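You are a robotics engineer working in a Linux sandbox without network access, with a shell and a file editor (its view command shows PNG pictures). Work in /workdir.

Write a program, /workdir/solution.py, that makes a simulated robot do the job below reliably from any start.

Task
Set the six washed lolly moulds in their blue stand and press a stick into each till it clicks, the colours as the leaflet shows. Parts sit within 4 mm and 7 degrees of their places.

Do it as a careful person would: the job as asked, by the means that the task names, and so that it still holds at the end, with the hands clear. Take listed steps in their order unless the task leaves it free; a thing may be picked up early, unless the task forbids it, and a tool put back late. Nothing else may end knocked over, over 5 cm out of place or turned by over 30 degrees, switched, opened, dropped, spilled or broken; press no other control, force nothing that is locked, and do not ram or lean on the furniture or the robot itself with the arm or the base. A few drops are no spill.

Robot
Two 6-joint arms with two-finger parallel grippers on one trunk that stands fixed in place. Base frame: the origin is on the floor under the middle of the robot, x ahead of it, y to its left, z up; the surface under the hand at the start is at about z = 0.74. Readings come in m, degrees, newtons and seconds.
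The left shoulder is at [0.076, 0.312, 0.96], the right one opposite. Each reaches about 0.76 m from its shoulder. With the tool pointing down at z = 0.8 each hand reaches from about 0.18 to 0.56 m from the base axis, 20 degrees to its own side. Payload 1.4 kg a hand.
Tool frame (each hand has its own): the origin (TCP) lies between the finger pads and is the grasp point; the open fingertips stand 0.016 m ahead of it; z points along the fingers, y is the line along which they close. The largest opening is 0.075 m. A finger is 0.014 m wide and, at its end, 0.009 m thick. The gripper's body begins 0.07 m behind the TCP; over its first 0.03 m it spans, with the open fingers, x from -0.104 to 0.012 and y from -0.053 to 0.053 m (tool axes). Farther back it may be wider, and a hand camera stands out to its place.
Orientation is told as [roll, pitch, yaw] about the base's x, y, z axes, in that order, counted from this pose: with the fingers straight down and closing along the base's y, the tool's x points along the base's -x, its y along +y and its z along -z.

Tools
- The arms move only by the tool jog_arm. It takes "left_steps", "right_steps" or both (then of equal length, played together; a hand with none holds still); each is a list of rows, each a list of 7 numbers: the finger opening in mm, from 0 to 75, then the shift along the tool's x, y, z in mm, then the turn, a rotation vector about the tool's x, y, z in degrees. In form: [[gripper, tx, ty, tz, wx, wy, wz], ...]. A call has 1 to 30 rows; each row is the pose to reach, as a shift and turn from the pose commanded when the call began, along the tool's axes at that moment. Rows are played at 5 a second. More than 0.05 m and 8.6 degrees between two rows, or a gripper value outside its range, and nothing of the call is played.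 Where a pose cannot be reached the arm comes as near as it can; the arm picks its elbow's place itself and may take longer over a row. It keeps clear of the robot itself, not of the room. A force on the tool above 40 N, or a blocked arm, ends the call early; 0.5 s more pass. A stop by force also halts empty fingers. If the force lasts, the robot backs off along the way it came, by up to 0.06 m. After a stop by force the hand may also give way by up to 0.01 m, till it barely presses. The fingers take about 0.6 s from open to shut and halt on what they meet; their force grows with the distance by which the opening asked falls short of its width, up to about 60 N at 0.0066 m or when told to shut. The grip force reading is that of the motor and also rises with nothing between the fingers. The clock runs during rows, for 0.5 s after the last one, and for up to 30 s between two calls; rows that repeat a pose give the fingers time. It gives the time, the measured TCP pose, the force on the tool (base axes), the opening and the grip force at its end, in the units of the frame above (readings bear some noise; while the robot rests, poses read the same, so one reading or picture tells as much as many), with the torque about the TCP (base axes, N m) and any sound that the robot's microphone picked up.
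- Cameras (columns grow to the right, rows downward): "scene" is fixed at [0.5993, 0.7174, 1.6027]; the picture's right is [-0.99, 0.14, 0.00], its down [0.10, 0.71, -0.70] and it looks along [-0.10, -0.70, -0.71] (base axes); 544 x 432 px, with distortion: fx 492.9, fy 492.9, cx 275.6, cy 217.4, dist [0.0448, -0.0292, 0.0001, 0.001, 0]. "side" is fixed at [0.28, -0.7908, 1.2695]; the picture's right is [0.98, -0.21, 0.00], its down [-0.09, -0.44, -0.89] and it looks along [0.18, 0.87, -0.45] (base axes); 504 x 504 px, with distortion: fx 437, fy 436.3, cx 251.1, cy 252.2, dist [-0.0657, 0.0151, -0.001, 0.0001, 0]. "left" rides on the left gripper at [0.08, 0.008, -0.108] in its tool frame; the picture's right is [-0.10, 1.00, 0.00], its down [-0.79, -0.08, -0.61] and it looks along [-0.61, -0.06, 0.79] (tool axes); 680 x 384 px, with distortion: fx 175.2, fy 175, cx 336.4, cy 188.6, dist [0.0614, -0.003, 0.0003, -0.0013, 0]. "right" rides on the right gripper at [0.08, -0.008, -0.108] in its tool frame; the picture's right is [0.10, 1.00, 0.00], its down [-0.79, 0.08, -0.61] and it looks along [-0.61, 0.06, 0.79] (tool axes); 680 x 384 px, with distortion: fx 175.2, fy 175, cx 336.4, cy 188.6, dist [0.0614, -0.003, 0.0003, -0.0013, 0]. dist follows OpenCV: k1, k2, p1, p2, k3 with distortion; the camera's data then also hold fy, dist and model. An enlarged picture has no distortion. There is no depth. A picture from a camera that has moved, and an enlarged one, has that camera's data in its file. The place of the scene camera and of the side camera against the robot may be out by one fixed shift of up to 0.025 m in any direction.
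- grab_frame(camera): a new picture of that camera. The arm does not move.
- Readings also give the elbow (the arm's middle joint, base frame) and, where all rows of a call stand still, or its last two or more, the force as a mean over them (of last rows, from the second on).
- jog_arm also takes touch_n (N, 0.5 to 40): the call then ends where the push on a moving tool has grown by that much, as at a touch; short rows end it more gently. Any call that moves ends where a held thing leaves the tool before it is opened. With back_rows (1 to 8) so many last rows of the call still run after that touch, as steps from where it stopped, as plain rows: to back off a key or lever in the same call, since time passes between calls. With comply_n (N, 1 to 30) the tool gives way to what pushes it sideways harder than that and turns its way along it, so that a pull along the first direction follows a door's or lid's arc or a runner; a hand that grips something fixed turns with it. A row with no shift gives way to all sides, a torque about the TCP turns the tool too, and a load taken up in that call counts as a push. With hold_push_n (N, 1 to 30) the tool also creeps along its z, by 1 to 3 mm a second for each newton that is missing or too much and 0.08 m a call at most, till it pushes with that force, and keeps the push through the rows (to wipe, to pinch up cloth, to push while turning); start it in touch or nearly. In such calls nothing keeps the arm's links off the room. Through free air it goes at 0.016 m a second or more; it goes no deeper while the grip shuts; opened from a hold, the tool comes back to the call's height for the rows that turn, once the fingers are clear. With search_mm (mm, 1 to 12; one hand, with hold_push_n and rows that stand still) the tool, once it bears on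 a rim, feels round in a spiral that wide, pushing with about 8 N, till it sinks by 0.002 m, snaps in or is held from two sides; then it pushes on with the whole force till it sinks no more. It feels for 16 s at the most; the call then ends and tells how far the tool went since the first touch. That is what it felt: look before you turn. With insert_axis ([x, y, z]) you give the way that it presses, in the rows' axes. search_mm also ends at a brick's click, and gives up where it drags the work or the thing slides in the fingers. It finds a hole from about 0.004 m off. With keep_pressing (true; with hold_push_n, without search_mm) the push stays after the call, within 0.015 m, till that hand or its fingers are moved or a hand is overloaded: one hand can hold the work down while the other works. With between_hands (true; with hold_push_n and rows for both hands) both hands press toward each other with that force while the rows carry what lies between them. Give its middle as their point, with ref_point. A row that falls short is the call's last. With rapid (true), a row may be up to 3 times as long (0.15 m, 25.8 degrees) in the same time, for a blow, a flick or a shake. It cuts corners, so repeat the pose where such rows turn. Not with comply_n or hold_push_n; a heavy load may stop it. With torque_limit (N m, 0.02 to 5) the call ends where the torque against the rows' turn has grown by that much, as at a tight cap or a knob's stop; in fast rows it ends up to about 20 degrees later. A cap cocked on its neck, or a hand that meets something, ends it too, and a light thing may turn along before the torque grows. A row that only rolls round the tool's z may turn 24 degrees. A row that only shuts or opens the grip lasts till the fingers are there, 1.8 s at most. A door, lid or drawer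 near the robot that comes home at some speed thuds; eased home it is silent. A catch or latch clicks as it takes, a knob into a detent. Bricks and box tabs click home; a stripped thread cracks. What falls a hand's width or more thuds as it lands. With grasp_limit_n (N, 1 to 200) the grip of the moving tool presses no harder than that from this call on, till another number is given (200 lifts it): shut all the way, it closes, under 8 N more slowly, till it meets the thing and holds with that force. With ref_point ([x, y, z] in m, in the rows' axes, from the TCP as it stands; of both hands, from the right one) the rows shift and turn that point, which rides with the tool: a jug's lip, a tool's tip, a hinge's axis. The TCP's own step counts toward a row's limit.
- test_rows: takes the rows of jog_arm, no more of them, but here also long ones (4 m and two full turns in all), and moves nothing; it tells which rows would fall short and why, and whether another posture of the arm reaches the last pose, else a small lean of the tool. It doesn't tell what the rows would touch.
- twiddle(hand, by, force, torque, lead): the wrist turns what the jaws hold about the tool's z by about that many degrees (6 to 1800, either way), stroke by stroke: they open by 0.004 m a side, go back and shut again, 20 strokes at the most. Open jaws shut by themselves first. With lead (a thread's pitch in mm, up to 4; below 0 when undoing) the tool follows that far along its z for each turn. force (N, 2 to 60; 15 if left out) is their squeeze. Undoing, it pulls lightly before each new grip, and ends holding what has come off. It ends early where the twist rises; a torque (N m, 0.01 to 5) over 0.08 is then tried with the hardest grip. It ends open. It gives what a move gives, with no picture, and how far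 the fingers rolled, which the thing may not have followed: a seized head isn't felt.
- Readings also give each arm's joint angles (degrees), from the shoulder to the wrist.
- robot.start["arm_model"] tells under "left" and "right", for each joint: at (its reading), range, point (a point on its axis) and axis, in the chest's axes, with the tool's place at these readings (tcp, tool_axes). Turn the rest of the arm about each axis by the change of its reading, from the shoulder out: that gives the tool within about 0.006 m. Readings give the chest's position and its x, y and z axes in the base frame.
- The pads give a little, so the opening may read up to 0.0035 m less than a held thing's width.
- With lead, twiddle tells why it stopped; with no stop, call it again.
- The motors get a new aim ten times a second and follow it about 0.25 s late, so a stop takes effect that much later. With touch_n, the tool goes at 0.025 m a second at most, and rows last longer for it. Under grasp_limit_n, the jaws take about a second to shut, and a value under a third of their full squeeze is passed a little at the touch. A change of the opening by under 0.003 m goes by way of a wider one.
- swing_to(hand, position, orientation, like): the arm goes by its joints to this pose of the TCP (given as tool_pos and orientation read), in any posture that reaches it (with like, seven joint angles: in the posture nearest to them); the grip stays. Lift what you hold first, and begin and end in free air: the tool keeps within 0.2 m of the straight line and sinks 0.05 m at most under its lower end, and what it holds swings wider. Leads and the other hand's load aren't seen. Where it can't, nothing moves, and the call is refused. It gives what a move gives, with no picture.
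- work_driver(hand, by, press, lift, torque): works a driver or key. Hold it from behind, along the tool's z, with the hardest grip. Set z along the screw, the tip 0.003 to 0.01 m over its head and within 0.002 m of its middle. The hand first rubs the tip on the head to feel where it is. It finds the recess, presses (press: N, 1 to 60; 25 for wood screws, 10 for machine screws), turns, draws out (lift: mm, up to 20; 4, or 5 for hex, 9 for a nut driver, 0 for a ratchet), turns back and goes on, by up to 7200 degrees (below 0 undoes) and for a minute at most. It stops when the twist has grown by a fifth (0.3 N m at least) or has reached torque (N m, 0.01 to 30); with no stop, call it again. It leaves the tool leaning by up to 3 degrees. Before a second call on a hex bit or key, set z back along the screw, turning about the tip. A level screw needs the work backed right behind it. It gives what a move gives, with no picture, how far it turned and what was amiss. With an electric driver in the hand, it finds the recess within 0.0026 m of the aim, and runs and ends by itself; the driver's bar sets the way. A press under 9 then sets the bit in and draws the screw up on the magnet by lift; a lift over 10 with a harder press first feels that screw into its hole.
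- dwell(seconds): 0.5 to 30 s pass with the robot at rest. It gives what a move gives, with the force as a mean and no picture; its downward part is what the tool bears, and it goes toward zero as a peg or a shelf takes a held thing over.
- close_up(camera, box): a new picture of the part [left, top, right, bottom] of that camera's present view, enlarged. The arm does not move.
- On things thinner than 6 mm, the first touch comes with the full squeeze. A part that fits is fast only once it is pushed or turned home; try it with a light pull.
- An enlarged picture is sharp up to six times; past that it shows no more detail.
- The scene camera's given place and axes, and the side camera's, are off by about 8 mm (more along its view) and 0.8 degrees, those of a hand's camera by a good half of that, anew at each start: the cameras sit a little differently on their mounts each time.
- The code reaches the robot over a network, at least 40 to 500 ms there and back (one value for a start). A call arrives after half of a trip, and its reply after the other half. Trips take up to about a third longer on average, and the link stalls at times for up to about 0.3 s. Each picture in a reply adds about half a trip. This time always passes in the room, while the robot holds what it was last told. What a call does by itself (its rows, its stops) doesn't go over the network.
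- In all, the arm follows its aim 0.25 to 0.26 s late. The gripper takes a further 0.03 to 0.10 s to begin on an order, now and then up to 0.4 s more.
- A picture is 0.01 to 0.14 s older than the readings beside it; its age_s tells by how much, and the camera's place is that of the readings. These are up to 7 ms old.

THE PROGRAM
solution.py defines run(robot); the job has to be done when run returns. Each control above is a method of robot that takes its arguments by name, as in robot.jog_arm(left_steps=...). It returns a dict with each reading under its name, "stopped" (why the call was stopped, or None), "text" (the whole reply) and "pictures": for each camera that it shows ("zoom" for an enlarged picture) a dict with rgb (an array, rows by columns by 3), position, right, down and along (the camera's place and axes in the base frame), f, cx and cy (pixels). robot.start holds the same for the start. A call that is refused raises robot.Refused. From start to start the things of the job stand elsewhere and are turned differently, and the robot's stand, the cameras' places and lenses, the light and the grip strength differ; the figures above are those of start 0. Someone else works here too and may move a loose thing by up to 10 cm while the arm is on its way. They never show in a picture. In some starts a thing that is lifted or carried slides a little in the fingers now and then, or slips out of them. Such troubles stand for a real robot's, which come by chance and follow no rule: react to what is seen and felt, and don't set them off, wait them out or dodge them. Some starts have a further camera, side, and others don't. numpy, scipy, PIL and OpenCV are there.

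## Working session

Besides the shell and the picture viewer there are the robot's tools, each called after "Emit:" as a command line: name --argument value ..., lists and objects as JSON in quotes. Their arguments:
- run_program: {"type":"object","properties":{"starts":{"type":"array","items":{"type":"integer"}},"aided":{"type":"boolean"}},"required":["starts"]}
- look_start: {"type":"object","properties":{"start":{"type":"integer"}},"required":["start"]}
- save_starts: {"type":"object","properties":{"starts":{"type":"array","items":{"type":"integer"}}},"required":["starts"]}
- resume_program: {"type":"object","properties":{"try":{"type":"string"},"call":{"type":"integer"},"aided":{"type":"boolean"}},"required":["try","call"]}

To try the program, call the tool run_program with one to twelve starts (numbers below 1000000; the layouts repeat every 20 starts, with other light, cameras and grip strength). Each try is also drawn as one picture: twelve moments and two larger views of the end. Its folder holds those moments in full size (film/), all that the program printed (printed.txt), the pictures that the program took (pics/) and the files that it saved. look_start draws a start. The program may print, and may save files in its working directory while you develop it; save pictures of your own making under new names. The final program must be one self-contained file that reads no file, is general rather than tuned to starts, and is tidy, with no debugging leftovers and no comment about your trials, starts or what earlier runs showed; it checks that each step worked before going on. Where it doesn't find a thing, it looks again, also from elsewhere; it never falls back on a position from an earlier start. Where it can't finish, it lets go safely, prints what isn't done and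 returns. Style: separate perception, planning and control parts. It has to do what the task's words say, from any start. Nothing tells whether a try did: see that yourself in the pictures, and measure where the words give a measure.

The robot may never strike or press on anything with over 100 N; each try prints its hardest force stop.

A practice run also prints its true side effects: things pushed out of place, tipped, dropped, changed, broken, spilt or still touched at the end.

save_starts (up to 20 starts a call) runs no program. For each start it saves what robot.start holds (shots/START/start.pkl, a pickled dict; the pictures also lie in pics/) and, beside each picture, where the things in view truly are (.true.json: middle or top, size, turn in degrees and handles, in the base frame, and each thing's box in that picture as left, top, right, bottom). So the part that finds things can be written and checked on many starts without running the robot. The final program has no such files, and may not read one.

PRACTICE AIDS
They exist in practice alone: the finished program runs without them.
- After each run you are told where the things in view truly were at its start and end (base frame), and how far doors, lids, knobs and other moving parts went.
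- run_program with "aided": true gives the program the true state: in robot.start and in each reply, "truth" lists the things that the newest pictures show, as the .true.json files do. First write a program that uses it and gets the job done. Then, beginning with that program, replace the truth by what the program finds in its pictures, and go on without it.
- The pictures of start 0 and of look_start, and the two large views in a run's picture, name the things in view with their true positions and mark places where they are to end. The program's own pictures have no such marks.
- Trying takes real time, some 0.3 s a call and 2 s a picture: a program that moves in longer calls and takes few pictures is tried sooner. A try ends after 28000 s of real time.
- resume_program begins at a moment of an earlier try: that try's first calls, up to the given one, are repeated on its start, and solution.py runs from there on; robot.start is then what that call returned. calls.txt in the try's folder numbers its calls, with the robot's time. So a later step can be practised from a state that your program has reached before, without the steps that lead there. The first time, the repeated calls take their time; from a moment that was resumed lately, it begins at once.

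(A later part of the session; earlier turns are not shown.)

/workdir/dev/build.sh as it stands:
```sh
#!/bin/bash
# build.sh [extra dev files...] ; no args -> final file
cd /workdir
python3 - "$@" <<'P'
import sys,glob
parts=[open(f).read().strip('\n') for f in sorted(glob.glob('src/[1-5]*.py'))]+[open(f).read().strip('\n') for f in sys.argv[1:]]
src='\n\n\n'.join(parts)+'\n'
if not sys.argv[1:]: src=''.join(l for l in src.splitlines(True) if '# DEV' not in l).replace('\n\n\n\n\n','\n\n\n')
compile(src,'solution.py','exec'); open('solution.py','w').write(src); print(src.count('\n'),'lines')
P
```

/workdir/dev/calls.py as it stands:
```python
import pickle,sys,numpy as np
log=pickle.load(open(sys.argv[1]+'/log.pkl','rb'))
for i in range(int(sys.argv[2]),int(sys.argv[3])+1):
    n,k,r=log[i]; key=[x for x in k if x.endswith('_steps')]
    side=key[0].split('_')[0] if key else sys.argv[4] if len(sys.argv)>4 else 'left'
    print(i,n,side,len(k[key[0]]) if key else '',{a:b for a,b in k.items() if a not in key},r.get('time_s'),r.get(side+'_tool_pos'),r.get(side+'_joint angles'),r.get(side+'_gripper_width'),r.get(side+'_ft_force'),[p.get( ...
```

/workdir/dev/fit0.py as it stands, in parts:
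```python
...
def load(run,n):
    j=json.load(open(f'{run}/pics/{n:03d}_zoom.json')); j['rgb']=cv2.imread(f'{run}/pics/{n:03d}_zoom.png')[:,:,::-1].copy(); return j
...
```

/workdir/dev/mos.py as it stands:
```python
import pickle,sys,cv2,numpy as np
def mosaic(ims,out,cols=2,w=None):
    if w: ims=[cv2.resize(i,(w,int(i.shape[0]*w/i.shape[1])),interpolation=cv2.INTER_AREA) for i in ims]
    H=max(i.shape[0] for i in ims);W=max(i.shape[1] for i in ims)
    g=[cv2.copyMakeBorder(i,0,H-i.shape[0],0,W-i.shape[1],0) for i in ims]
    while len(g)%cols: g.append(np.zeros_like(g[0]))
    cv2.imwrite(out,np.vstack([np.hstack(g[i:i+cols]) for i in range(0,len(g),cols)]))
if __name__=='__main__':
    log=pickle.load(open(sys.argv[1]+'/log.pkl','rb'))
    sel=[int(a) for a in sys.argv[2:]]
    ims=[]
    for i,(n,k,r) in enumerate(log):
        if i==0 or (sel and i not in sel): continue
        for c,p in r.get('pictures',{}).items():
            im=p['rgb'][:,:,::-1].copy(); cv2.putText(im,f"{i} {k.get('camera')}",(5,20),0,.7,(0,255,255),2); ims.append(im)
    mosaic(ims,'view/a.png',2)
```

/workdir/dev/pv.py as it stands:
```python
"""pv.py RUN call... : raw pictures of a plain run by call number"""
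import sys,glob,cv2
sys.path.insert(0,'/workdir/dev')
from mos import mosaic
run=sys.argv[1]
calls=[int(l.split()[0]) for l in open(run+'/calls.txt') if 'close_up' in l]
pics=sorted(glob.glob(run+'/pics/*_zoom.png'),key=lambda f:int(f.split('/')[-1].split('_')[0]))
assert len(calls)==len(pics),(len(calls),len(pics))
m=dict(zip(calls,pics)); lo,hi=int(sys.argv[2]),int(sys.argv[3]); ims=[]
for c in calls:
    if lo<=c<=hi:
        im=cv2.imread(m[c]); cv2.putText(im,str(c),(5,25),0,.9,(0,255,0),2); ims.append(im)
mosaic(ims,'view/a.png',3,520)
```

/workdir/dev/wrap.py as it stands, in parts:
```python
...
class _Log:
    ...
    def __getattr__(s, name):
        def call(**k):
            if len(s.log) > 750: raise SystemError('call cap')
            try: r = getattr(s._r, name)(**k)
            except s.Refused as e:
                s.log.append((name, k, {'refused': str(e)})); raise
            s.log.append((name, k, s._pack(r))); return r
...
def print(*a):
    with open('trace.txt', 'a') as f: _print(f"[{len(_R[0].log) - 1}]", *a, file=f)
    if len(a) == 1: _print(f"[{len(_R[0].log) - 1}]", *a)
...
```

View /workdir/view/a.png

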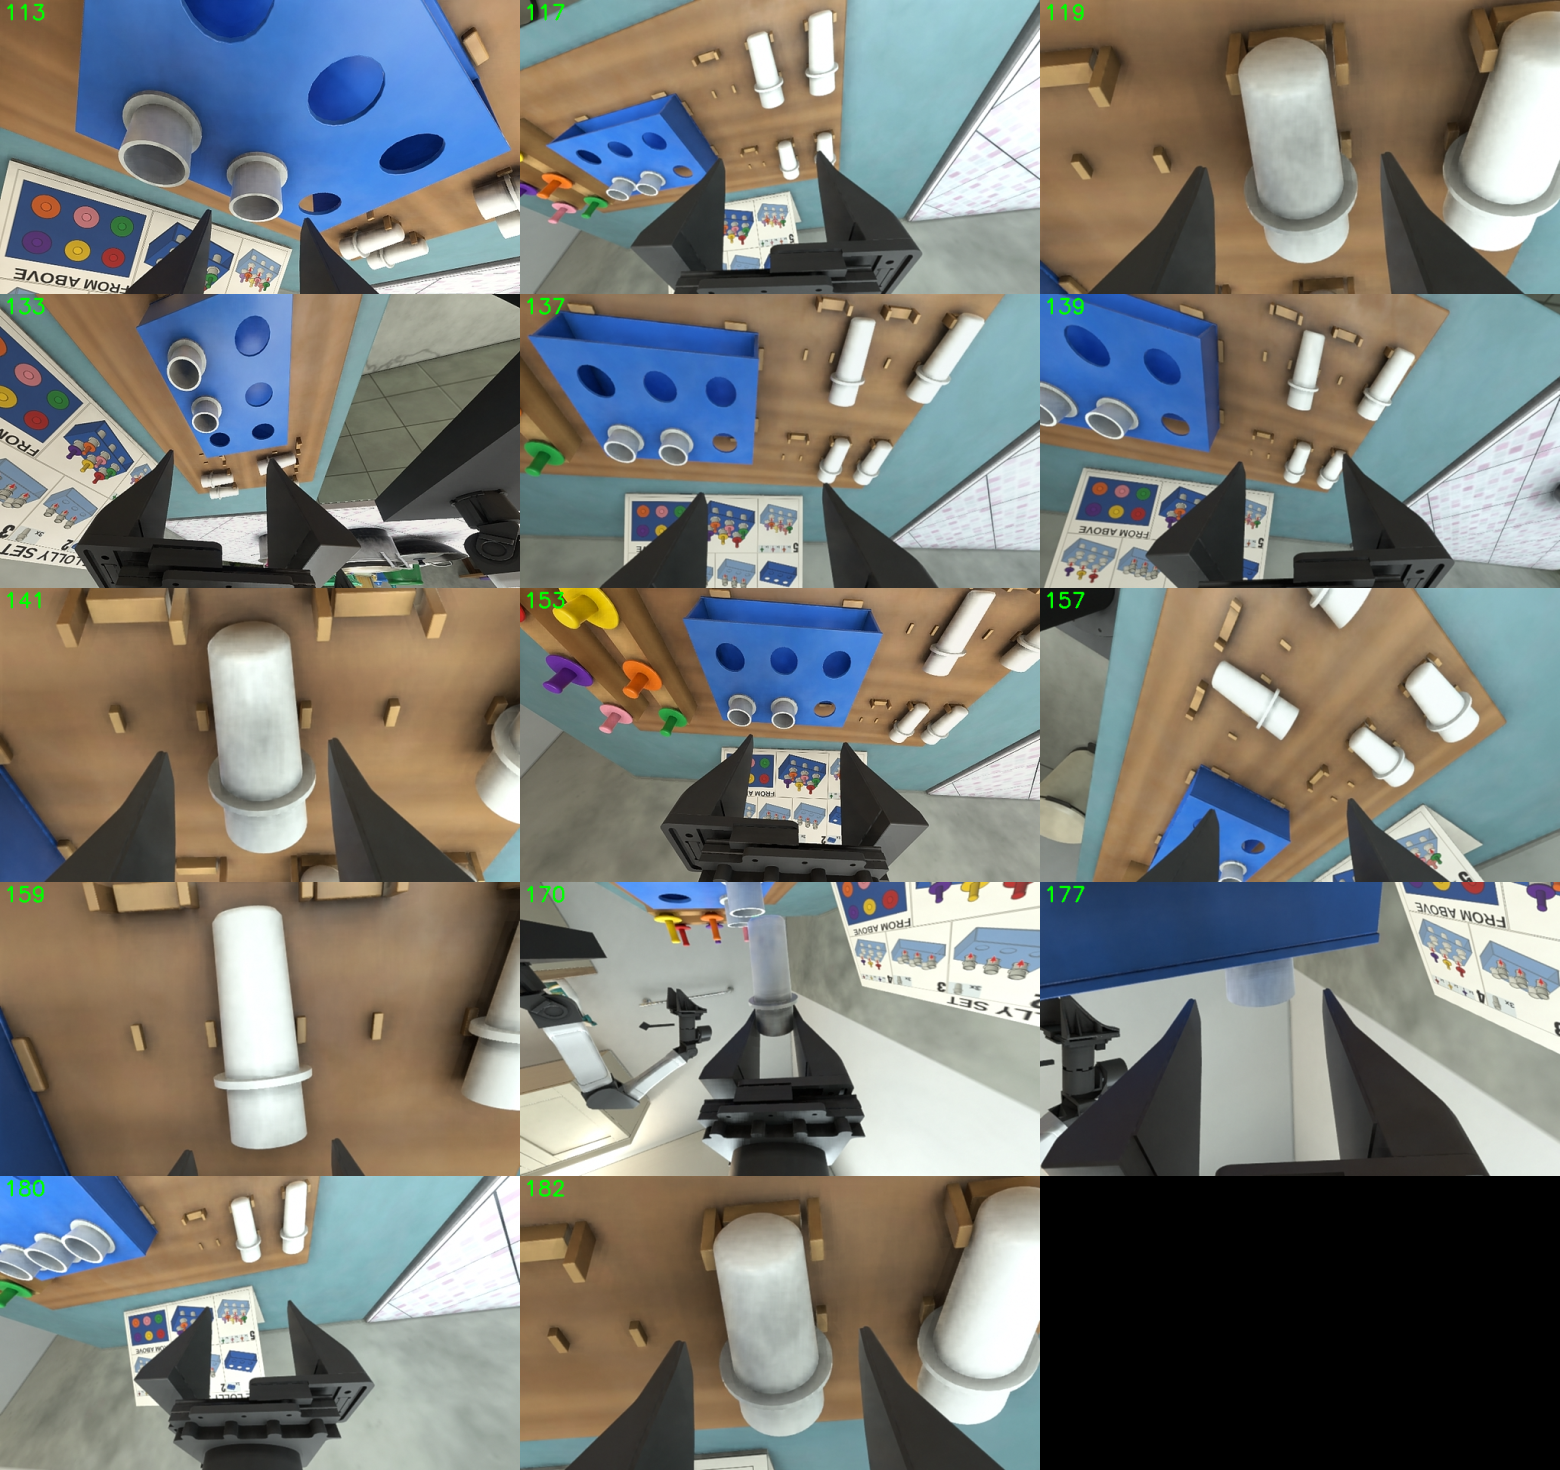

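Emit:
run_program --starts '[176,177,178,179,180,181,182,183,184,185,186,187]'

```text
start 176: the program ran to its end; ended at 721 s after 400 calls; force stops 0; side effects: none; picture: runs/027_start176/film.png
truly, at the start (base frame, m): lolly mould middle [0.583, 0.325, 0.771], turned -90.0 degrees; lolly mould middle [0.583, 0.25, 0.771], turned -90.0 degrees; lolly mould middle [0.583, 0.175, 0.771], turned -90.0 degrees; lolly mould middle [0.413, 0.325, 0.771], turned -90.0 degrees; lolly mould middle [0.413, 0.25, 0.771], turned -90.0 degrees; lolly mould middle [0.413, 0.175, 0.771], turned -90.0 degrees; lolly stick middle [0.405, -0.31, 0.802], turned -90.0 degrees; lolly stick middle [0.405, -0.21, 0.802], turned -90.0 degrees; lolly stick middle [0.485, -0.31, 0.802], turned -90.0 degrees; lolly stick middle [0.565, -0.21, 0.802], turned -90.0 degrees; lolly stick middle [0.565, -0.31, 0.802], turned -90.0 degrees; lolly stick middle [0.485, -0.21, 0.802], turned -90.0 degrees
truly, at the end (base frame, m): lolly mould middle [0.447, 0.058, 0.803], turned 150.0 degrees; lolly mould middle [0.45, -0.077, 0.803], turned 130.0 degrees; lolly mould middle [0.521, -0.011, 0.803], turned 136.0 degrees; lolly mould middle [0.448, -0.009, 0.803], turned 126.0 degrees; lolly mould middle [0.521, 0.055, 0.803], turned 134.0 degrees; lolly mould middle [0.519, -0.077, 0.803], turned 135.0 degrees; lolly stick middle [0.521, 0.055, 0.838], turned -61.0 degrees; lolly stick middle [0.521, -0.011, 0.838], turned -99.0 degrees; lolly stick middle [0.519, -0.077, 0.838], turned -73.0 degrees; lolly stick middle [0.447, 0.058, 0.838], turned -64.0 degrees; lolly stick middle [0.448, -0.009, 0.838], turned -73.0 degrees; lolly stick middle [0.45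, -0.077, 0.838], turned -40.0 degrees
All six moulds stand with their sticks clicked in.

start 177: the program ran to its end; ended at 763 s after 402 calls; force stops 0; side effects: none; picture: runs/027_start177/film.png
truly, at the start (base frame, m): lolly mould middle [0.583, 0.325, 0.771], turned -90.0 degrees; lolly mould middle [0.583, 0.25, 0.771], turned -90.0 degrees; lolly mould middle [0.583, 0.175, 0.771], turned -90.0 degrees; lolly mould middle [0.413, 0.325, 0.771], turned -90.0 degrees; lolly mould middle [0.413, 0.25, 0.771], turned -90.0 degrees; lolly mould middle [0.413, 0.175, 0.771], turned -90.0 degrees; lolly stick middle [0.405, -0.31, 0.802], turned -90.0 degrees; lolly stick middle [0.405, -0.21, 0.802], turned -90.0 degrees; lolly stick middle [0.485, -0.31, 0.802], turned -90.0 degrees; lolly stick middle [0.565, -0.21, 0.802], turned -90.0 degrees; lolly stick middle [0.565, -0.31, 0.802], turned -90.0 degrees; lolly stick middle [0.485, -0.21, 0.802], turned -90.0 degrees; mould stand middle [0.485, -0.01, 0.783], turned -90.0 degrees; wooden draining board middle [0.505, -0.01, 0.771], turned -90.0 degrees
truly, at the end (base frame, m): lolly mould middle [0.449, 0.058, 0.803], turned 142.0 degrees; lolly mould middle [0.45, -0.075, 0.803], turned 122.0 degrees; lolly mould middle [0.522, -0.009, 0.803], turned 128.0 degrees; lolly mould middle [0.45, -0.009, 0.803], turned 118.0 degrees; lolly mould middle [0.52, 0.058, 0.803], turned -145.0 degrees; lolly mould middle [0.522, -0.075, 0.803], turned 134.0 degrees; lolly stick middle [0.52, 0.058, 0.838], turned -24.0 degrees; lolly stick middle [0.522, -0.009, 0.838], turned -57.0 degrees; lolly stick middle [0.522, -0.075, 0.838], turned -54.0 degrees; lolly stick middle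 [0.449, 0.058, 0.838], turned -65.0 degrees; lolly stick middle [0.45, -0.009, 0.838], turned -74.0 degrees; lolly stick middle [0.45, -0.075, 0.838], turned -45.0 degrees
All six moulds stand with their sticks clicked in.

start 178: the program ran to its end; ended at 780 s after 432 calls; force stops 0; side effects: none; picture: runs/027_start178/film.png
truly, at the start (base frame, m): lolly mould middle [0.583, 0.325, 0.771], turned -90.0 degrees; lolly mould middle [0.583, 0.25, 0.771], turned -90.0 degrees; lolly mould middle [0.583, 0.175, 0.771], turned -90.0 degrees; lolly mould middle [0.413, 0.325, 0.771], turned -90.0 degrees; lolly mould middle [0.413, 0.25, 0.771], turned -90.0 degrees; lolly mould middle [0.413, 0.175, 0.771], turned -90.0 degrees; lolly stick middle [0.405, -0.31, 0.802], turned -90.0 degrees; lolly stick middle [0.405, -0.21, 0.802], turned -90.0 degrees; lolly stick middle [0.485, -0.31, 0.802], turned -90.0 degrees; lolly stick middle [0.565, -0.21, 0.802], turned -90.0 degrees; lolly stick middle [0.565, -0.31, 0.802], turned -90.0 degrees; lolly stick middle [0.485, -0.21, 0.802], turned -90.0 degrees
truly, at the end (base frame, m): lolly mould middle [0.449, 0.056, 0.803], turned 138.0 degrees; lolly mould middle [0.448, -0.076, 0.803], turned 147.0 degrees; lolly mould middle [0.52, -0.01, 0.803], turned 134.0 degrees; lolly mould middle [0.449, -0.01, 0.803], turned 126.0 degrees; lolly mould middle [0.522, 0.058, 0.803], turned -146.0 degrees; lolly mould middle [0.52, -0.077, 0.803], turned 133.0 degrees; lolly stick middle [0.522, 0.058, 0.838], turned -21.0 degrees; lolly stick middle [0.52, -0.01, 0.838], turned -51.0 degrees; lolly stick middle [0.52, -0.077, 0.838], turned -74.0 degrees; lolly stick middle [0.449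, 0.056, 0.838], turned -46.0 degrees; lolly stick middle [0.449, -0.01, 0.838], turned -70.0 degrees; lolly stick middle [0.448, -0.076, 0.838], turned -55.0 degrees
All six moulds stand with their sticks clicked in.

start 179: the program ran to its end; ended at 701 s after 427 calls; force stops 0; side effects: none; picture: runs/027_start179/film.png
truly, at the start (base frame, m): lolly mould middle [0.583, 0.325, 0.771], turned -90.0 degrees; lolly mould middle [0.583, 0.25, 0.771], turned -90.0 degrees; lolly mould middle [0.583, 0.175, 0.771], turned -90.0 degrees; lolly mould middle [0.413, 0.325, 0.771], turned -90.0 degrees; lolly mould middle [0.413, 0.25, 0.771], turned -90.0 degrees; lolly mould middle [0.413, 0.175, 0.771], turned -90.0 degrees; lolly stick middle [0.405, -0.31, 0.802], turned -90.0 degrees; lolly stick middle [0.405, -0.21, 0.802], turned -90.0 degrees; lolly stick middle [0.485, -0.31, 0.802], turned -90.0 degrees; lolly stick middle [0.565, -0.21, 0.802], turned -90.0 degrees; lolly stick middle [0.565, -0.31, 0.802], turned -90.0 degrees; lolly stick middle [0.485, -0.21, 0.802], turned -90.0 degrees; mould stand middle [0.485, -0.01, 0.783], turned -90.0 degrees; wooden draining board middle [0.505, -0.01, 0.771], turned -90.0 degrees
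truly, at the end (base frame, m): lolly mould middle [0.449, 0.058, 0.803], turned 120.0 degrees; lolly mould middle [0.45, -0.076, 0.803], turned -148.0 degrees; lolly mould middle [0.522, -0.011, 0.803], turned -150.0 degrees; lolly mould middle [0.451, -0.009, 0.803], turned 127.0 degrees; lolly mould middle [0.523, 0.055, 0.803], turned 140.0 degrees; lolly mould middle [0.523, -0.079, 0.803], turned 135.0 degrees; lolly stick middle [0.523, 0.055, 0.838], turned -61.0 degrees; lolly stick middle [0.522, -0.011, 0.838], turned -57.0 degrees; lolly stick middle [0.523, -0.079, 0.838], turned -64.0 degrees; lolly stick middle [0.449, 0.058, 0.838], turned -79.0 degrees; lolly stick middle [0.451, -0.009, 0.838], turned -69.0 degrees; lolly stick middle [0.45, -0.076, 0.838], turned -40.0 degrees
back left mould: the white mould has slid in the fingers
All six moulds stand with their sticks clicked in.

start 180: the program ran to its end; ended at 848 s after 418 calls; force stops 0; side effects: none; picture: runs/027_start180/film.png
truly, at the start (base frame, m): lolly mould middle [0.583, 0.325, 0.771], turned -90.0 degrees; lolly mould middle [0.583, 0.25, 0.771], turned -90.0 degrees; lolly mould middle [0.583, 0.175, 0.771], turned -90.0 degrees; lolly mould middle [0.413, 0.325, 0.771], turned -90.0 degrees; lolly mould middle [0.413, 0.25, 0.771], turned -90.0 degrees; lolly mould middle [0.413, 0.175, 0.771], turned -90.0 degrees; lolly stick middle [0.405, -0.31, 0.802], turned -90.0 degrees; lolly stick middle [0.405, -0.21, 0.802], turned -90.0 degrees; lolly stick middle [0.485, -0.31, 0.802], turned -90.0 degrees; lolly stick middle [0.565, -0.21, 0.802], turned -90.0 degrees; lolly stick middle [0.565, -0.31, 0.802], turned -90.0 degrees; lolly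 stick middle [0.485, -0.21, 0.802], turned -90.0 degrees
truly, at the end (base frame, m): lolly mould middle [0.447, 0.055, 0.803], turned 138.0 degrees; lolly mould middle [0.448, -0.078, 0.803], turned 145.0 degrees; lolly mould middle [0.521, -0.011, 0.803], turned 142.0 degrees; lolly mould middle [0.448, -0.009, 0.803], turned 154.0 degrees; lolly mould middle [0.52, 0.056, 0.803], turned -145.0 degrees; lolly mould middle [0.52, -0.077, 0.803], turned 132.0 degrees; lolly stick middle [0.52, 0.056, 0.838], turned -35.0 degrees; lolly stick middle [0.521, -0.011, 0.838], turned -100.0 degrees; lolly stick middle [0.52, -0.077, 0.838], turned -77.0 degrees; lolly stick middle [0.447, 0.055, 0.838], turned -56.0 degrees; lolly stick middle [0.448, -0.009, 0.838], turned -70.0 degrees; lolly stick middle [0.448, -0.078, 0.838], turned -74.0 degrees
All six moulds stand with their sticks clicked in.

start 181: the program ran to its end; ended at 755 s after 439 calls; force stops 0; side effects: none; picture: runs/027_start181/film.png
truly, at the start (base frame, m): lolly mould middle [0.583, 0.325, 0.771], turned -90.0 degrees; lolly mould middle [0.583, 0.25, 0.771], turned -90.0 degrees; lolly mould middle [0.583, 0.175, 0.771], turned -90.0 degrees; lolly mould middle [0.413, 0.325, 0.771], turned -90.0 degrees; lolly mould middle [0.413, 0.25, 0.771], turned -90.0 degrees; lolly mould middle [0.413, 0.175, 0.771], turned -90.0 degrees; lolly stick middle [0.405, -0.31, 0.802], turned -90.0 degrees; lolly stick middle [0.405, -0.21, 0.802], turned -90.0 degrees; lolly stick middle [0.485, -0.31, 0.802], turned -90.0 degrees; lolly stick middle [0.565, -0.21, 0.802], turned -90.0 degrees; lolly stick middle [0.565, -0.31, 0.802], turned -90.0 degrees; lolly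 stick middle [0.485, -0.21, 0.802], turned -90.0 degrees; mould stand middle [0.485, -0.01, 0.783], turned -90.0 degrees; wooden draining board middle [0.505, -0.01, 0.771], turned -90.0 degrees
truly, at the end (base frame, m): lolly mould middle [0.451, 0.056, 0.803], turned 158.0 degrees; lolly mould middle [0.449, -0.076, 0.803], turned 147.0 degrees; lolly mould middle [0.52, -0.009, 0.803], turned 131.0 degrees; lolly mould middle [0.449, -0.009, 0.803], turned 127.0 degrees; lolly mould middle [0.521, 0.056, 0.803], turned 136.0 degrees; lolly mould middle [0.521, -0.079, 0.803], turned 138.0 degrees; lolly stick middle [0.521, 0.056, 0.838], turned -72.0 degrees; lolly stick middle [0.52, -0.009, 0.838], turned -101.0 degrees; lolly stick middle [0.521, -0.079, 0.838], turned -79.0 degrees; lolly stick middle [0.451, 0.056, 0.838], turned -62.0 degrees; lolly stick middle [0.449, -0.009, 0.838], turned -77.0 degrees; lolly stick middle [0.449, -0.076, 0.838], turned -46.0 degrees
front left mould: the left arm was stopped: stopped in row 3 (left hand): the held thing left the tool; the commanded pose is now the measured one
All six moulds stand with their sticks clicked in.

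start 182: the program ran to its end; ended at 726 s after 403 calls; force stops 0; side effects: none; picture: runs/027_start182/film.png
truly, at the start (base frame, m): lolly mould middle [0.583, 0.325, 0.771], turned -90.0 degrees; lolly mould middle [0.583, 0.25, 0.771], turned -90.0 degrees; lolly mould middle [0.583, 0.175, 0.771], turned -90.0 degrees; lolly mould middle [0.413, 0.325, 0.771], turned -90.0 degrees; lolly mould middle [0.413, 0.25, 0.771], turned -90.0 degrees; lolly mould middle [0.413, 0.175, 0.771], turned -90.0 degrees; lolly stick middle [0.405, -0.31, 0.802], turned -90.0 degrees; lolly stick middle [0.405, -0.21, 0.802], turned -90.0 degrees; lolly stick middle [0.485, -0.31, 0.802], turned -90.0 degrees; lolly stick middle [0.565, -0.21, 0.802], turned -90.0 degrees; lolly stick middle [0.565, -0.31, 0.802], turned -90.0 degrees; lolly stick middle [0.485, -0.21, 0.802], turned -90.0 degrees
truly, at the end (base frame, m): lolly mould middle [0.448, 0.056, 0.803], turned 140.0 degrees; lolly mould middle [0.448, -0.076, 0.803], turned 144.0 degrees; lolly mould middle [0.522, -0.01, 0.803], turned -150.0 degrees; lolly mould middle [0.45, -0.01, 0.803], turned 127.0 degrees; lolly mould middle [0.52, 0.056, 0.803], turned 136.0 degrees; lolly mould middle [0.52, -0.078, 0.803], turned 135.0 degrees; lolly stick middle [0.52, 0.056, 0.838], turned -71.0 degrees; lolly stick middle [0.522, -0.01, 0.838], turned -100.0 degrees; lolly stick middle [0.52, -0.078, 0.838], turned -78.0 degrees; lolly stick middle [0.448, 0.056, 0.838], turned -60.0 degrees; lolly stick middle [0.45, -0.01, 0.838], turned -68.0 degrees; lolly stick middle [0.448, -0.076, 0.838], turned -50.0 degrees
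All six moulds stand with their sticks clicked in.

start 183: the program ran to its end; ended at 805 s after 467 calls; force stops 1, the hardest at 40 N; side effects: none; picture: runs/027_start183/film.png
truly, at the start (base frame, m): lolly mould middle [0.583, 0.325, 0.771], turned -90.0 degrees; lolly mould middle [0.583, 0.25, 0.771], turned -90.0 degrees; lolly mould middle [0.583, 0.175, 0.771], turned -90.0 degrees; lolly mould middle [0.413, 0.325, 0.771], turned -90.0 degrees; lolly mould middle [0.413, 0.25, 0.771], turned -90.0 degrees; lolly mould middle [0.413, 0.175, 0.771], turned -90.0 degrees; lolly stick middle [0.405, -0.31, 0.802], turned -90.0 degrees; lolly stick middle [0.405, -0.21, 0.802], turned -90.0 degrees; lolly stick middle [0.485, -0.31, 0.802], turned -90.0 degrees; lolly stick middle [0.565, -0.21, 0.802], turned -90.0 degrees; lolly stick middle [0.565, -0.31, 0.802], turned -90.0 degrees; lolly stick middle [0.485, -0.21, 0.802], turned -90.0 degrees; mould stand middle [0.485, -0.01, 0.783], turned -90.0 degrees; wooden draining board middle [0.505, -0.01, 0.771], turned -90.0 degrees
truly, at the end (base frame, m): lolly mould middle [0.448, 0.057, 0.803], turned 156.0 degrees; lolly mould middle [0.448, -0.076, 0.803], turned -131.0 degrees; lolly mould middle [0.521, -0.008, 0.803], turned -143.0 degrees; lolly mould middle [0.45, -0.009, 0.803], turned 128.0 degrees; lolly mould middle [0.52, 0.056, 0.803], turned 141.0 degrees; lolly mould middle [0.523, -0.076, 0.803], turned 134.0 degrees; lolly stick middle [0.52, 0.056, 0.838], turned -36.0 degrees; lolly stick middle [0.521, -0.008, 0.838], turned -105.0 degrees; lolly stick middle [0.523, -0.076, 0.838], turned -54.0 degrees; lolly stick middle [0.448, 0.057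, 0.838], turned -58.0 degrees; lolly stick middle [0.45, -0.009, 0.838], turned -70.0 degrees; lolly stick middle [0.448, -0.076, 0.838], turned -55.0 degrees
front right mould: the left arm was stopped: stopped in row 10 (left hand): the held thing left the tool; the commanded pose is now the measured one
front right mould: the fingers did not close on the white mould
All six moulds stand with their sticks clicked in.

start 184: the program ran to its end; ended at 814 s after 426 calls; force stops 0; side effects: none; picture: runs/027_start184/film.png
truly, at the start (base frame, m): lolly mould middle [0.583, 0.325, 0.771], turned -90.0 degrees; lolly mould middle [0.583, 0.25, 0.771], turned -90.0 degrees; lolly mould middle [0.583, 0.175, 0.771], turned -90.0 degrees; lolly mould middle [0.413, 0.325, 0.771], turned -90.0 degrees; lolly mould middle [0.413, 0.25, 0.771], turned -90.0 degrees; lolly mould middle [0.413, 0.175, 0.771], turned -90.0 degrees; lolly stick middle [0.405, -0.31, 0.802], turned -90.0 degrees; lolly stick middle [0.405, -0.21, 0.802], turned -90.0 degrees; lolly stick middle [0.485, -0.31, 0.802], turned -90.0 degrees; lolly stick middle [0.565, -0.21, 0.802], turned -90.0 degrees; lolly stick middle [0.565, -0.31, 0.802], turned -90.0 degrees; lolly stick middle [0.485, -0.21, 0.802], turned -90.0 degrees; mould stand middle [0.485, -0.01, 0.783], turned -90.0 degrees; wooden draining board middle [0.505, -0.01, 0.771], turned -90.0 degrees
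truly, at the end (base frame, m): lolly mould middle [0.449, 0.056, 0.803], turned 152.0 degrees; lolly mould middle [0.449, -0.076, 0.803], turned -158.0 degrees; lolly mould middle [0.521, -0.01, 0.803], turned 143.0 degrees; lolly mould middle [0.451, -0.011, 0.803], turned 135.0 degrees; lolly mould middle [0.522, 0.055, 0.803], turned 136.0 degrees; lolly mould middle [0.522, -0.075, 0.803], turned 136.0 degrees; lolly stick middle [0.522, 0.055, 0.838], turned -62.0 degrees; lolly stick middle [0.521, -0.01, 0.838], turned -99.0 degrees; lolly stick middle [0.522, -0.075, 0.838], turned -72.0 degrees; lolly stick middle [0.449, 0.056, 0.838], turned -44.0 degrees; lolly stick middle [0.451, -0.011, 0.838], turned -77.0 degrees; lolly stick middle [0.449, -0.076, 0.838], turned -50.0 degrees
All six moulds stand with their sticks clicked in.

start 185: the program ran to its end; ended at 703 s after 423 calls; force stops 0; side effects: none; picture: runs/027_start185/film.png
truly, at the start (base frame, m): lolly mould middle [0.583, 0.325, 0.771], turned -90.0 degrees; lolly mould middle [0.583, 0.25, 0.771], turned -90.0 degrees; lolly mould middle [0.583, 0.175, 0.771], turned -90.0 degrees; lolly mould middle [0.413, 0.325, 0.771], turned -90.0 degrees; lolly mould middle [0.413, 0.25, 0.771], turned -90.0 degrees; lolly mould middle [0.413, 0.175, 0.771], turned -90.0 degrees; lolly stick middle [0.405, -0.31, 0.802], turned -90.0 degrees; lolly stick middle [0.405, -0.21, 0.802], turned -90.0 degrees; lolly stick middle [0.485, -0.31, 0.802], turned -90.0 degrees; lolly stick middle [0.565, -0.21, 0.802], turned -90.0 degrees; lolly stick middle [0.565, -0.31, 0.802], turned -90.0 degrees; lolly stick middle [0.485, -0.21, 0.802], turned -90.0 degrees
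truly, at the end (base frame, m): lolly mould middle [0.449, 0.058, 0.803], turned 148.0 degrees; lolly mould middle [0.449, -0.076, 0.803], turned 126.0 degrees; lolly mould middle [0.522, -0.009, 0.803], turned 152.0 degrees; lolly mould middle [0.449, -0.009, 0.803], turned -156.0 degrees; lolly mould middle [0.522, 0.057, 0.803], turned -128.0 degrees; lolly mould middle [0.522, -0.078, 0.803], turned 134.0 degrees; lolly stick middle [0.522, 0.057, 0.838], turned -60.0 degrees; lolly stick middle [0.522, -0.009, 0.838], turned -101.0 degrees; lolly stick middle [0.522, -0.078, 0.838], turned -98.0 degrees; lolly stick middle [0.449, 0.058, 0.838], turned -106.0 degrees; lolly stick middle [0.449, -0.009, 0.838], turned -64.0 degrees; lolly stick middle [0.449, -0.076, 0.838], turned -48.0 degrees
back right mould: the fingers did not close on the white mould
All six moulds stand with their sticks clicked in.

start 186: the program ran to its end; ended at 848 s after 440 calls; force stops 0; side effects: none; picture: runs/027_start186/film.png
truly, at the start (base frame, m): lolly mould middle [0.583, 0.325, 0.771], turned -90.0 degrees; lolly mould middle [0.583, 0.25, 0.771], turned -90.0 degrees; lolly mould middle [0.583, 0.175, 0.771], turned -90.0 degrees; lolly mould middle [0.413, 0.325, 0.771], turned -90.0 degrees; lolly mould middle [0.413, 0.25, 0.771], turned -90.0 degrees; lolly mould middle [0.413, 0.175, 0.771], turned -90.0 degrees; lolly stick middle [0.405, -0.31, 0.802], turned -90.0 degrees; lolly stick middle [0.405, -0.21, 0.802], turned -90.0 degrees; lolly stick middle [0.485, -0.31, 0.802], turned -90.0 degrees; lolly stick middle [0.565, -0.21, 0.802], turned -90.0 degrees; lolly stick middle [0.565, -0.31, 0.802], turned -90.0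 degrees; lolly stick middle [0.485, -0.21, 0.802], turned -90.0 degrees; mould stand middle [0.485, -0.01, 0.783], turned -90.0 degrees; wooden draining board middle [0.505, -0.01, 0.771], turned -90.0 degrees
truly, at the end (base frame, m): lolly mould middle [0.451, 0.056, 0.803], turned 157.0 degrees; lolly mould middle [0.45, -0.078, 0.803], turned -153.0 degrees; lolly mould middle [0.521, -0.009, 0.803], turned 136.0 degrees; lolly mould middle [0.45, -0.01, 0.803], turned 156.0 degrees; lolly mould middle [0.521, 0.056, 0.803], turned -139.0 degrees; lolly mould middle [0.521, -0.079, 0.803], turned 134.0 degrees; lolly stick middle [0.521, 0.056, 0.838], turned -15.0 degrees; lolly stick middle [0.521, -0.009, 0.838], turned -105.0 degrees; lolly stick middle [0.521, -0.079, 0.838], turned -47.0 degrees; lolly stick middle [0.451, 0.056, 0.838], turned -63.0 degrees; lolly stick middle [0.45, -0.01, 0.838], turned -68.0 degrees; lolly stick middle [0.45, -0.078, 0.838], turned -62.0 degrees
front middle mould: the left arm was stopped: stopped in row 3 (left hand): the held thing left the tool; the commanded pose is now the measured one
All six moulds stand with their sticks clicked in.

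start 187: the program ran to its end; ended at 674 s after 398 calls; force stops 0; side effects: none; picture: runs/027_start187/film.png
truly, at the start (base frame, m): lolly mould middle [0.583, 0.325, 0.771], turned -90.0 degrees; lolly mould middle [0.583, 0.25, 0.771], turned -90.0 degrees; lolly mould middle [0.583, 0.175, 0.771], turned -90.0 degrees; lolly mould middle [0.413, 0.325, 0.771], turned -90.0 degrees; lolly mould middle [0.413, 0.25, 0.771], turned -90.0 degrees; lolly mould middle [0.413, 0.175, 0.771], turned -90.0 degrees; lolly stick middle [0.405, -0.31, 0.802], turned -90.0 degrees; lolly stick middle [0.405, -0.21, 0.802], turned -90.0 degrees; lolly stick middle [0.485, -0.31, 0.802], turned -90.0 degrees; lolly stick middle [0.565, -0.21, 0.802], turned -90.0 degrees; lolly stick middle [0.565, -0.31, 0.802], turned -90.0 degrees; lolly stick middle [0.485, -0.21, 0.802], turned -90.0 degrees; mould stand middle [0.485, -0.01, 0.783], turned -90.0 degrees; wooden draining board middle [0.505, -0.01, 0.771], turned -90.0 degrees
truly, at the end (base frame, m): lolly mould middle [0.448, 0.055, 0.803], turned 143.0 degrees; lolly mould middle [0.449, -0.076, 0.803], turned 134.0 degrees; lolly mould middle [0.52, -0.009, 0.803], turned 125.0 degrees; lolly mould middle [0.45, -0.011, 0.803], turned 140.0 degrees; lolly mould middle [0.522, 0.057, 0.803], turned 135.0 degrees; lolly mould middle [0.519, -0.078, 0.803], turned 132.0 degrees; lolly stick middle [0.522, 0.057, 0.838], turned -26.0 degrees; lolly stick middle [0.52, -0.009, 0.838], turned -95.0 degrees; lolly stick middle [0.519, -0.078, 0.838], turned -77.0 degrees; lolly stick middle [0.448, 0.055, 0.838], turned -49.0 degrees; lolly stick middle [0.45, -0.011, 0.838],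 turned -70.0 degrees; lolly stick middle [0.449, -0.076, 0.838], turned -45.0 degrees
All six moulds stand with their sticks clicked in.
```

```bash
cd /workdir; cat > dev/gripcmp.py <<'P'
import sys,pickle,glob,numpy as np
for pat in sys.argv[1:]:
    rows=[]
    for d in sorted(glob.glob(pat)):
        try: log=pickle.load(open(d+'/log.pkl','rb'))
        except Exception as e: continue
        for i,(n,k,r) in enumerate(log[:-1]):
            if n!='jog_arm' or 'left_steps' not in k or 'left_tool_pos' not in r: continue
            n2,k2,r2=log[i+1]
            s=k['left_steps']
            if len(s)==1 and s[0][0]==0 and not any(s[0][1:]) and n2=='jog_arm' and 'left_steps' in k2 and len(k2['left_steps'])>1 and r['left_gripper_width']>0.02 and r['left_tool_pos'][2]<0.81:
                rows.append((r['left_gripper_width']*1e3,r['left_grip_force'],r2['left_gripper_width']*1e3,r2['left_grip_force']))
    A=np.array(rows); print(pat,len(A)); 
    if len(A): print(np.percentile(A,[5,50,95],axis=0).round(1))
P
python3 dev/gripcmp.py 'runs/017_*' 'runs/016_*' 'runs/025_*'; python3 dev/calls.py runs/025_start161 232 247 | cut -c1-200; grep -E "^\[(23[0-9]|24[0-9]|25[0-9])\]" runs/025_start161/trace.txt | cut -c1-200
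```

```text
runs/017_* 63
[[28.  46.8 27.3 45.6]
 [28.9 51.7 28.8 51.9]
 [29.3 57.  29.3 56.9]]
runs/016_* 18
[[28.2 54.9 28.2 54.5]
 [28.8 56.8 28.8 56.6]
 [29.1 57.4 29.1 57.4]]
runs/025_* 25
[[28.  45.6 28.  44.9]
 [29.  49.6 28.9 49.7]
 [29.3 55.6 29.8 55.3]]
232 jog_arm right 18 {} 507.8 [0.2972, -0.4516, 0.988] [-31.3, -5.8, 0.0, 108.0, 59.0, 92.5, 1.7] 0.0531 [2.3, -1.9, 1.5] [] 
233 jog_arm left 12 {} 511.1 [0.5561, 0.3291, 0.9515] [-3.6, 38.6, 0.0, 60.3, 56.3, 89.0, -1.6] 0.0482 [1.9, 0.8, 1.6] [] 
234 jog_arm left 1 {} 512.4 [0.5571, 0.3296, 0.9522] [-3.6, 38.7, 0.0, 60.0, 56.3, 88.9, -1.7] 0.075 [-7.1, 0.0, -1.9] [] 
235 close_up left  {'camera': 'left', 'box': [30, 0, 649, 349]} None None None None None [0.04] 
236 jog_arm left 7 {} 517.0 [0.552, 0.3282, 0.8162] [-3.4, 44.2, 0.0, 81.7, 30.7, 88.5, -4.3] 0.048 [1.3, -0.8, 1.0] [] 
237 close_up left  {'camera': 'left', 'box': [250, 117, 423, 215]} None None None None None [0.045] 
238 jog_arm left 1 {} 519.0 [0.5584, 0.3234, 0.8217] [-2.9, 45.2, 0.0, 78.6, 32.9, 88.2, -4.7] 0.048 [-7.0, -0.4, 0.2] [] 
239 jog_arm left 3 {'touch_n': 20} 521.8 [0.5686, 0.3224, 0.7793] [-2.7, 51.8, 0.0, 76.7, 28.7, 88.2, -4.7] 0.048 [-6.4, -0.2, 1.4] [] 
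240 jog_arm left 1 {} 522.9 [0.5716, 0.3232, 0.7787] [-2.8, 52.0, 0.0, 76.7, 27.9, 88.1, -4.7] 0.048 [-1.5, 0.7, 1.1] [] 
241 jog_arm left 1 {'grasp_limit_n': 7} 525.3 [0.5722, 0.3232, 0.7793] [-2.7, 52.3, 0.0, 75.8, 28.8, 88.3, -4.7] 0.0306 [-7.0, -0.1, 1.8] [] 
242 jog_arm left 1 {'grasp_limit_n': 20} 527.1 [0.5725, 0.3235, 0.7788] [-2.8, 52.0, 0.0, 76.6, 27.8, 88.3, -4.7] 0.0291 [5.6, 0.8, 2.2] [] 
243 jog_arm left 1 {'grasp_limit_n': 35} 528.7 [0.5725, 0.3235, 0.7789] [-2.8, 52.2, 0.0, 76.2, 28.2, 88.3, -4.7] 0.0285 [-6.1, 0.7, 1.3] [] 
244 jog_arm left 1 {'grasp_limit_n': 200} 530.4 [0.5726, 0.3236, 0.7789] [-2.8, 52.1, 0.0, 76.5, 27.9, 88.4, -4.7] 0.0281 [5.2, 0.4, 1.4] [] 
245 jog_arm left 3 {} 532.0 [0.5715, 0.3217, 0.8093] [-2.6, 49.2, 0.0, 74.2, 33.4, 88.3, -4.7] 0.0281 [0.2, 0.0, -2.8] [] 
246 jog_arm left 19 {} 537.0 [0.4896, 0.0823, 0.8901] [17.2, 24.1, 0.0, 110.1, 0.2, 55.1, -23.9] 0.0 [3.1, -1.7, 0.2] [] stopped in row 13 (left hand): the held thing left the tool;
247 jog_arm left 1 {'grasp_limit_n': 200} 538.2 [0.4886, 0.0825, 0.8888] [17.3, 24.1, 0.0, 110.3, 0.2, 55.1, -23.9] 0.0 [0.9, 1.0, 0.7] [] 
[231] stand 1.7 1.0 0.75
[231] home white mould 0.95 1.0 [-2.3  1.4  0.2  0.2 -0.6 -0. ]
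[235] check white mould 0.99 1.0 [-0.3 -2.7 -1.1  0.  -0.1 -0.9]
[235] pick white mould left [ 0.358 -0.011 -0.934  0.577  0.315  0.78 ]
[237] sight white mould 1.0 1.0 [-0.4 -2.   1.2  0.   0.5 -0.2]
[244] grip 0.0281 0.0298 [5.2 0.4 1.4] [ 1.6 -0.1  0.6  0.2 -0.3 -0.2]
[245] meet [ 0.142 -0.895 -0.423  0.412  0.011  0.917] [-0.075  0.937 -0.342  0.418 -0.028  0.947]
[246] reply left stopped in row 13 (left hand): the held thing left the tool; the commanded pose is now the measured one None 0.0 [ 3.1 -1.7  0.2] [0.493 0.077 0.888] []
[246] front left mould: the left arm was stopped: stopped in row 13 (left hand): the held thing left the tool; the commanded pose is now the measured one
[251] stand 1.9 0.98 0.89
[251] check white mould 0.96 1.0 [ 0.1  0.9 -0.6  0.2 -0.1 -0. ]
[251] check white mould 0.86 1.0 [ 3.1  0.7  1.8 -0.6  0.3  0. ]
[251] check white mould 1.0 0.64 [ 0.2 -0.3  0.4  0.2  0.2  0. ]
[251] check white mould 1.0 0.66 [ 0.3 -0.5  0.4  0.2  0.   0. ]
[251] check white mould 1.0 1.0 [ 2.3  1.1 -0.3 -0.3  0.1 -0. ]
[251] found white mould [0.578 0.161 0.772] [ 0.708 -0.693 -0.137] False
[255] check white mould 1.0 1.0 [ 4.5  2.4  0.2 -0.1 -0.6  0. ]
[255] check white mould 1.0 1.0 [-0.1 -2.2  2.2  1.8  1.1  4.1]
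[255] pick white mould left [ 0.173 -0.331 -0.928  0.562  0.165  0.787]
[257] sight white mould 1.0 1.0 [-0.6  0.  -0.3  1.   0.9  1.1]
```

```bash
cd /workdir; sed -n 45,100p runs/027_start185/calls.txt | awk '{printf "%s:%s:%s ", $1,$2,substr($4,1,1)} END{print ""}'; python3 dev/pv.py runs/027_start185 52 100; cat runs/027_start183/printed.txt; ls runs/027_start183
```

```text
45:73.7:j 46:73.8:c 47:76.2:j 48:77.0:j 49:77.8:j 50:79.5:j 51:80.8:j 52:81.6:j 53:82.9:j 54:84.0:j 55:90.1:j 56:95.8:j 57:95.9:c 58:97.2:j 59:99.6:j 60:100.4:j 61:102.5:j 62:103.7:j 63:104.5:j 64:105.8:j 65:106.7:j 66:107.9:j 67:109.1:j 68:109.8:j 69:116.5:j 70:117.7:j 71:123.4:j 72:123.5:c 73:124.4:j 74:126.8:j 75:127.6:j 76:128.4:j 77:131.1:j 78:132.3:j 79:133.1:j 80:134.4:j 81:135.3:j 82:136.5:j 83:142.3:j 84:145.9:j 85:146.0:c 86:147.3:j 87:151.3:j 88:152.0:j 89:152.8:j 90:153.9:j 91:154.9:j 92:156.1:j 93:156.1:c 94:160.9:j 95:164.0:j 96:165.0:j 97:165.1:c 98:168.2:j 99:168.3:c 100:169.3:j 
front right mould: the left arm was stopped: stopped in row 10 (left hand): the held thing left the tool; the commanded pose is now the measured one
front right mould: the fingers did not close on the white mould
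All six moulds stand with their sticks clicked in.
calls.txt
film
film.png
pics
printed.txt
solution.py
```

View /workdir/view/a.png

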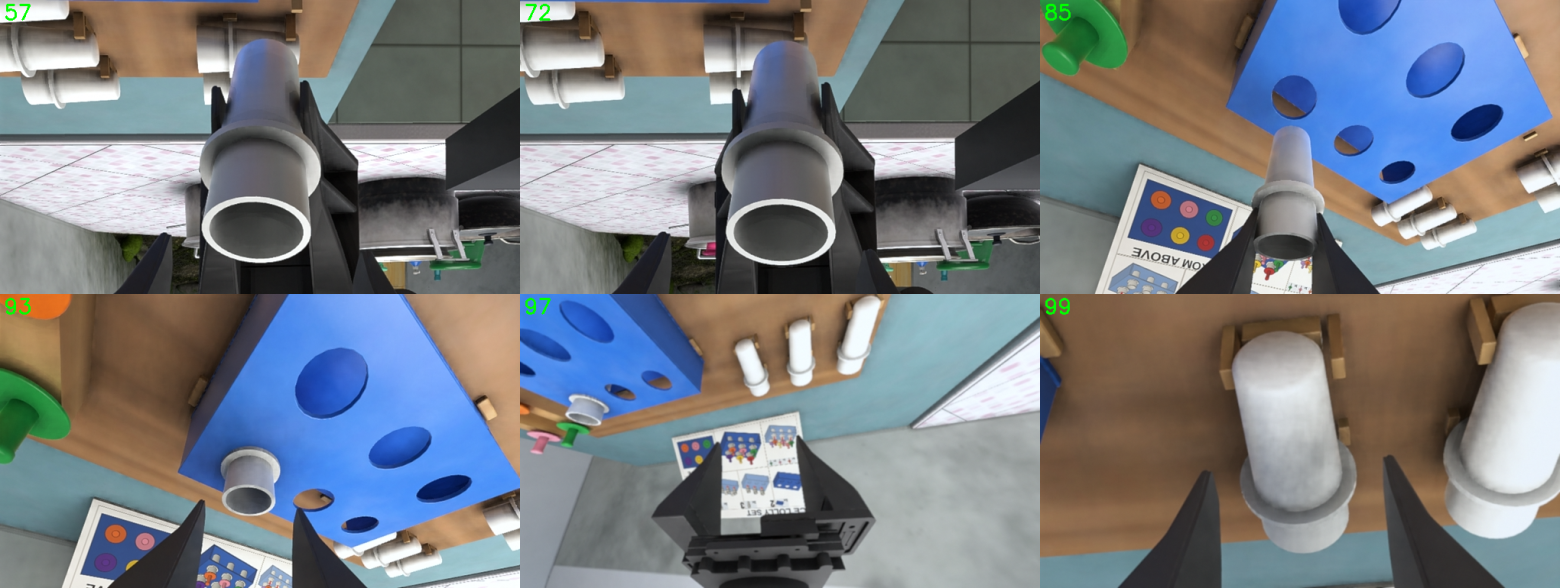

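```bash
cd /workdir; cat dev/x_drop.py; ls dev | tr '\n' ' '
```

```text
# ---- dev only: open the fingers now and then while carrying, to practise the recovery
import random as _rnd, zlib as _zl
_DROP_P = {'mould': 0.012, 'stick': 0.022}
_DROP_MAX = {'mould': 2, 'stick': 2}
_drops = {'mould': 0, 'stick': 0}
_play = Arm.play
class _Tap:
    def __init__(s, robot, k, w): s.r, s.k, s.w, s.Refused = robot, k, w, robot.Refused
    def jog_arm(s, **kw):
        key = [n for n in kw if n.endswith('_steps')][0]
        rows = [list(r) for r in kw[key][:s.k + 1]]
        rows[-1][0] = s.w
        rows += [list(rows[-1]), list(rows[-1]), [0] + rows[-1][1:], [0] + rows[-1][1:], [0] + rows[-1][1:], [0] + rows[-1][1:]]
        r = dict(s.r.jog_arm(**{key: rows[-30:]})); r['stopped'] = r['stopped'] or 'the held thing left the tool (test)'
        return r
def _dplay(self, readings, **options):
    if not hasattr(Arm, '_rng'): Arm._rng = _rnd.Random(_zl.crc32(self.lens['rgb'].tobytes()) + SALT)
    if self.part and not self.partner.part and self.opening == 0 and not options and len(readings) > 2 and self.width > EMPTY and not self.part.hole is not None:
        n = self.part.kind.name
        hits = [k for k in range(min(len(readings), 22)) if Arm._rng.random() < _DROP_P[n]]
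        if hits and _drops[n] < _DROP_MAX[n]:
            _drops[n] += 1; robot = self.robot; self.robot = _Tap(robot, hits[0], min(75, self.width / MM + 14))
            try: r = _play(self, readings)
            finally: self.robot = robot
            print(f"TEST DROP {self.part.name} by {self.side} at {self.tool[:3, 3]} row {hits[0]}/{len(readings)}")
            return r
    return _play(self, readings, **options)
Arm.play = _dplay
SALT = 0
at.py base.py build.sh calls.py cg.py cr.py cs.py e1.py e2.py ed.py ends.py fake.py fake2.py fit0.py fp.py fpall.py g1.py g10.py g11.py g2.py g3.py g4.py g5.py g6.py g7.py g8.py g9.py gripcmp.py hs.py kin.py lag.py lf.py lib.py low.py mos.py pitch.py prof.py pv.py py rad.py replay.py rob.py rob2.py rob3.py show.py standtrack.py stats.py stops.py sum.py t1.py tr.py wrap.py x1.py x_drop.py x_settle.py 
```

```bash
cd /workdir; sed -e "s/^_DROP_P = .*/_DROP_P = {'mould': 0.022, 'stick': 0.0}/" -e "s/^_DROP_MAX = .*/_DROP_MAX = {'mould': 3, 'stick': 0}/" -e "s/^SALT = 0/SALT = 11/" dev/x_drop.py > dev/x_drop_m.py; sed -i 's/len(s.log) > 750/len(s.log) > 900/' dev/wrap.py; dev/build.sh dev/x_drop_m.py dev/wrap.py
```

```text
2033 lines
```

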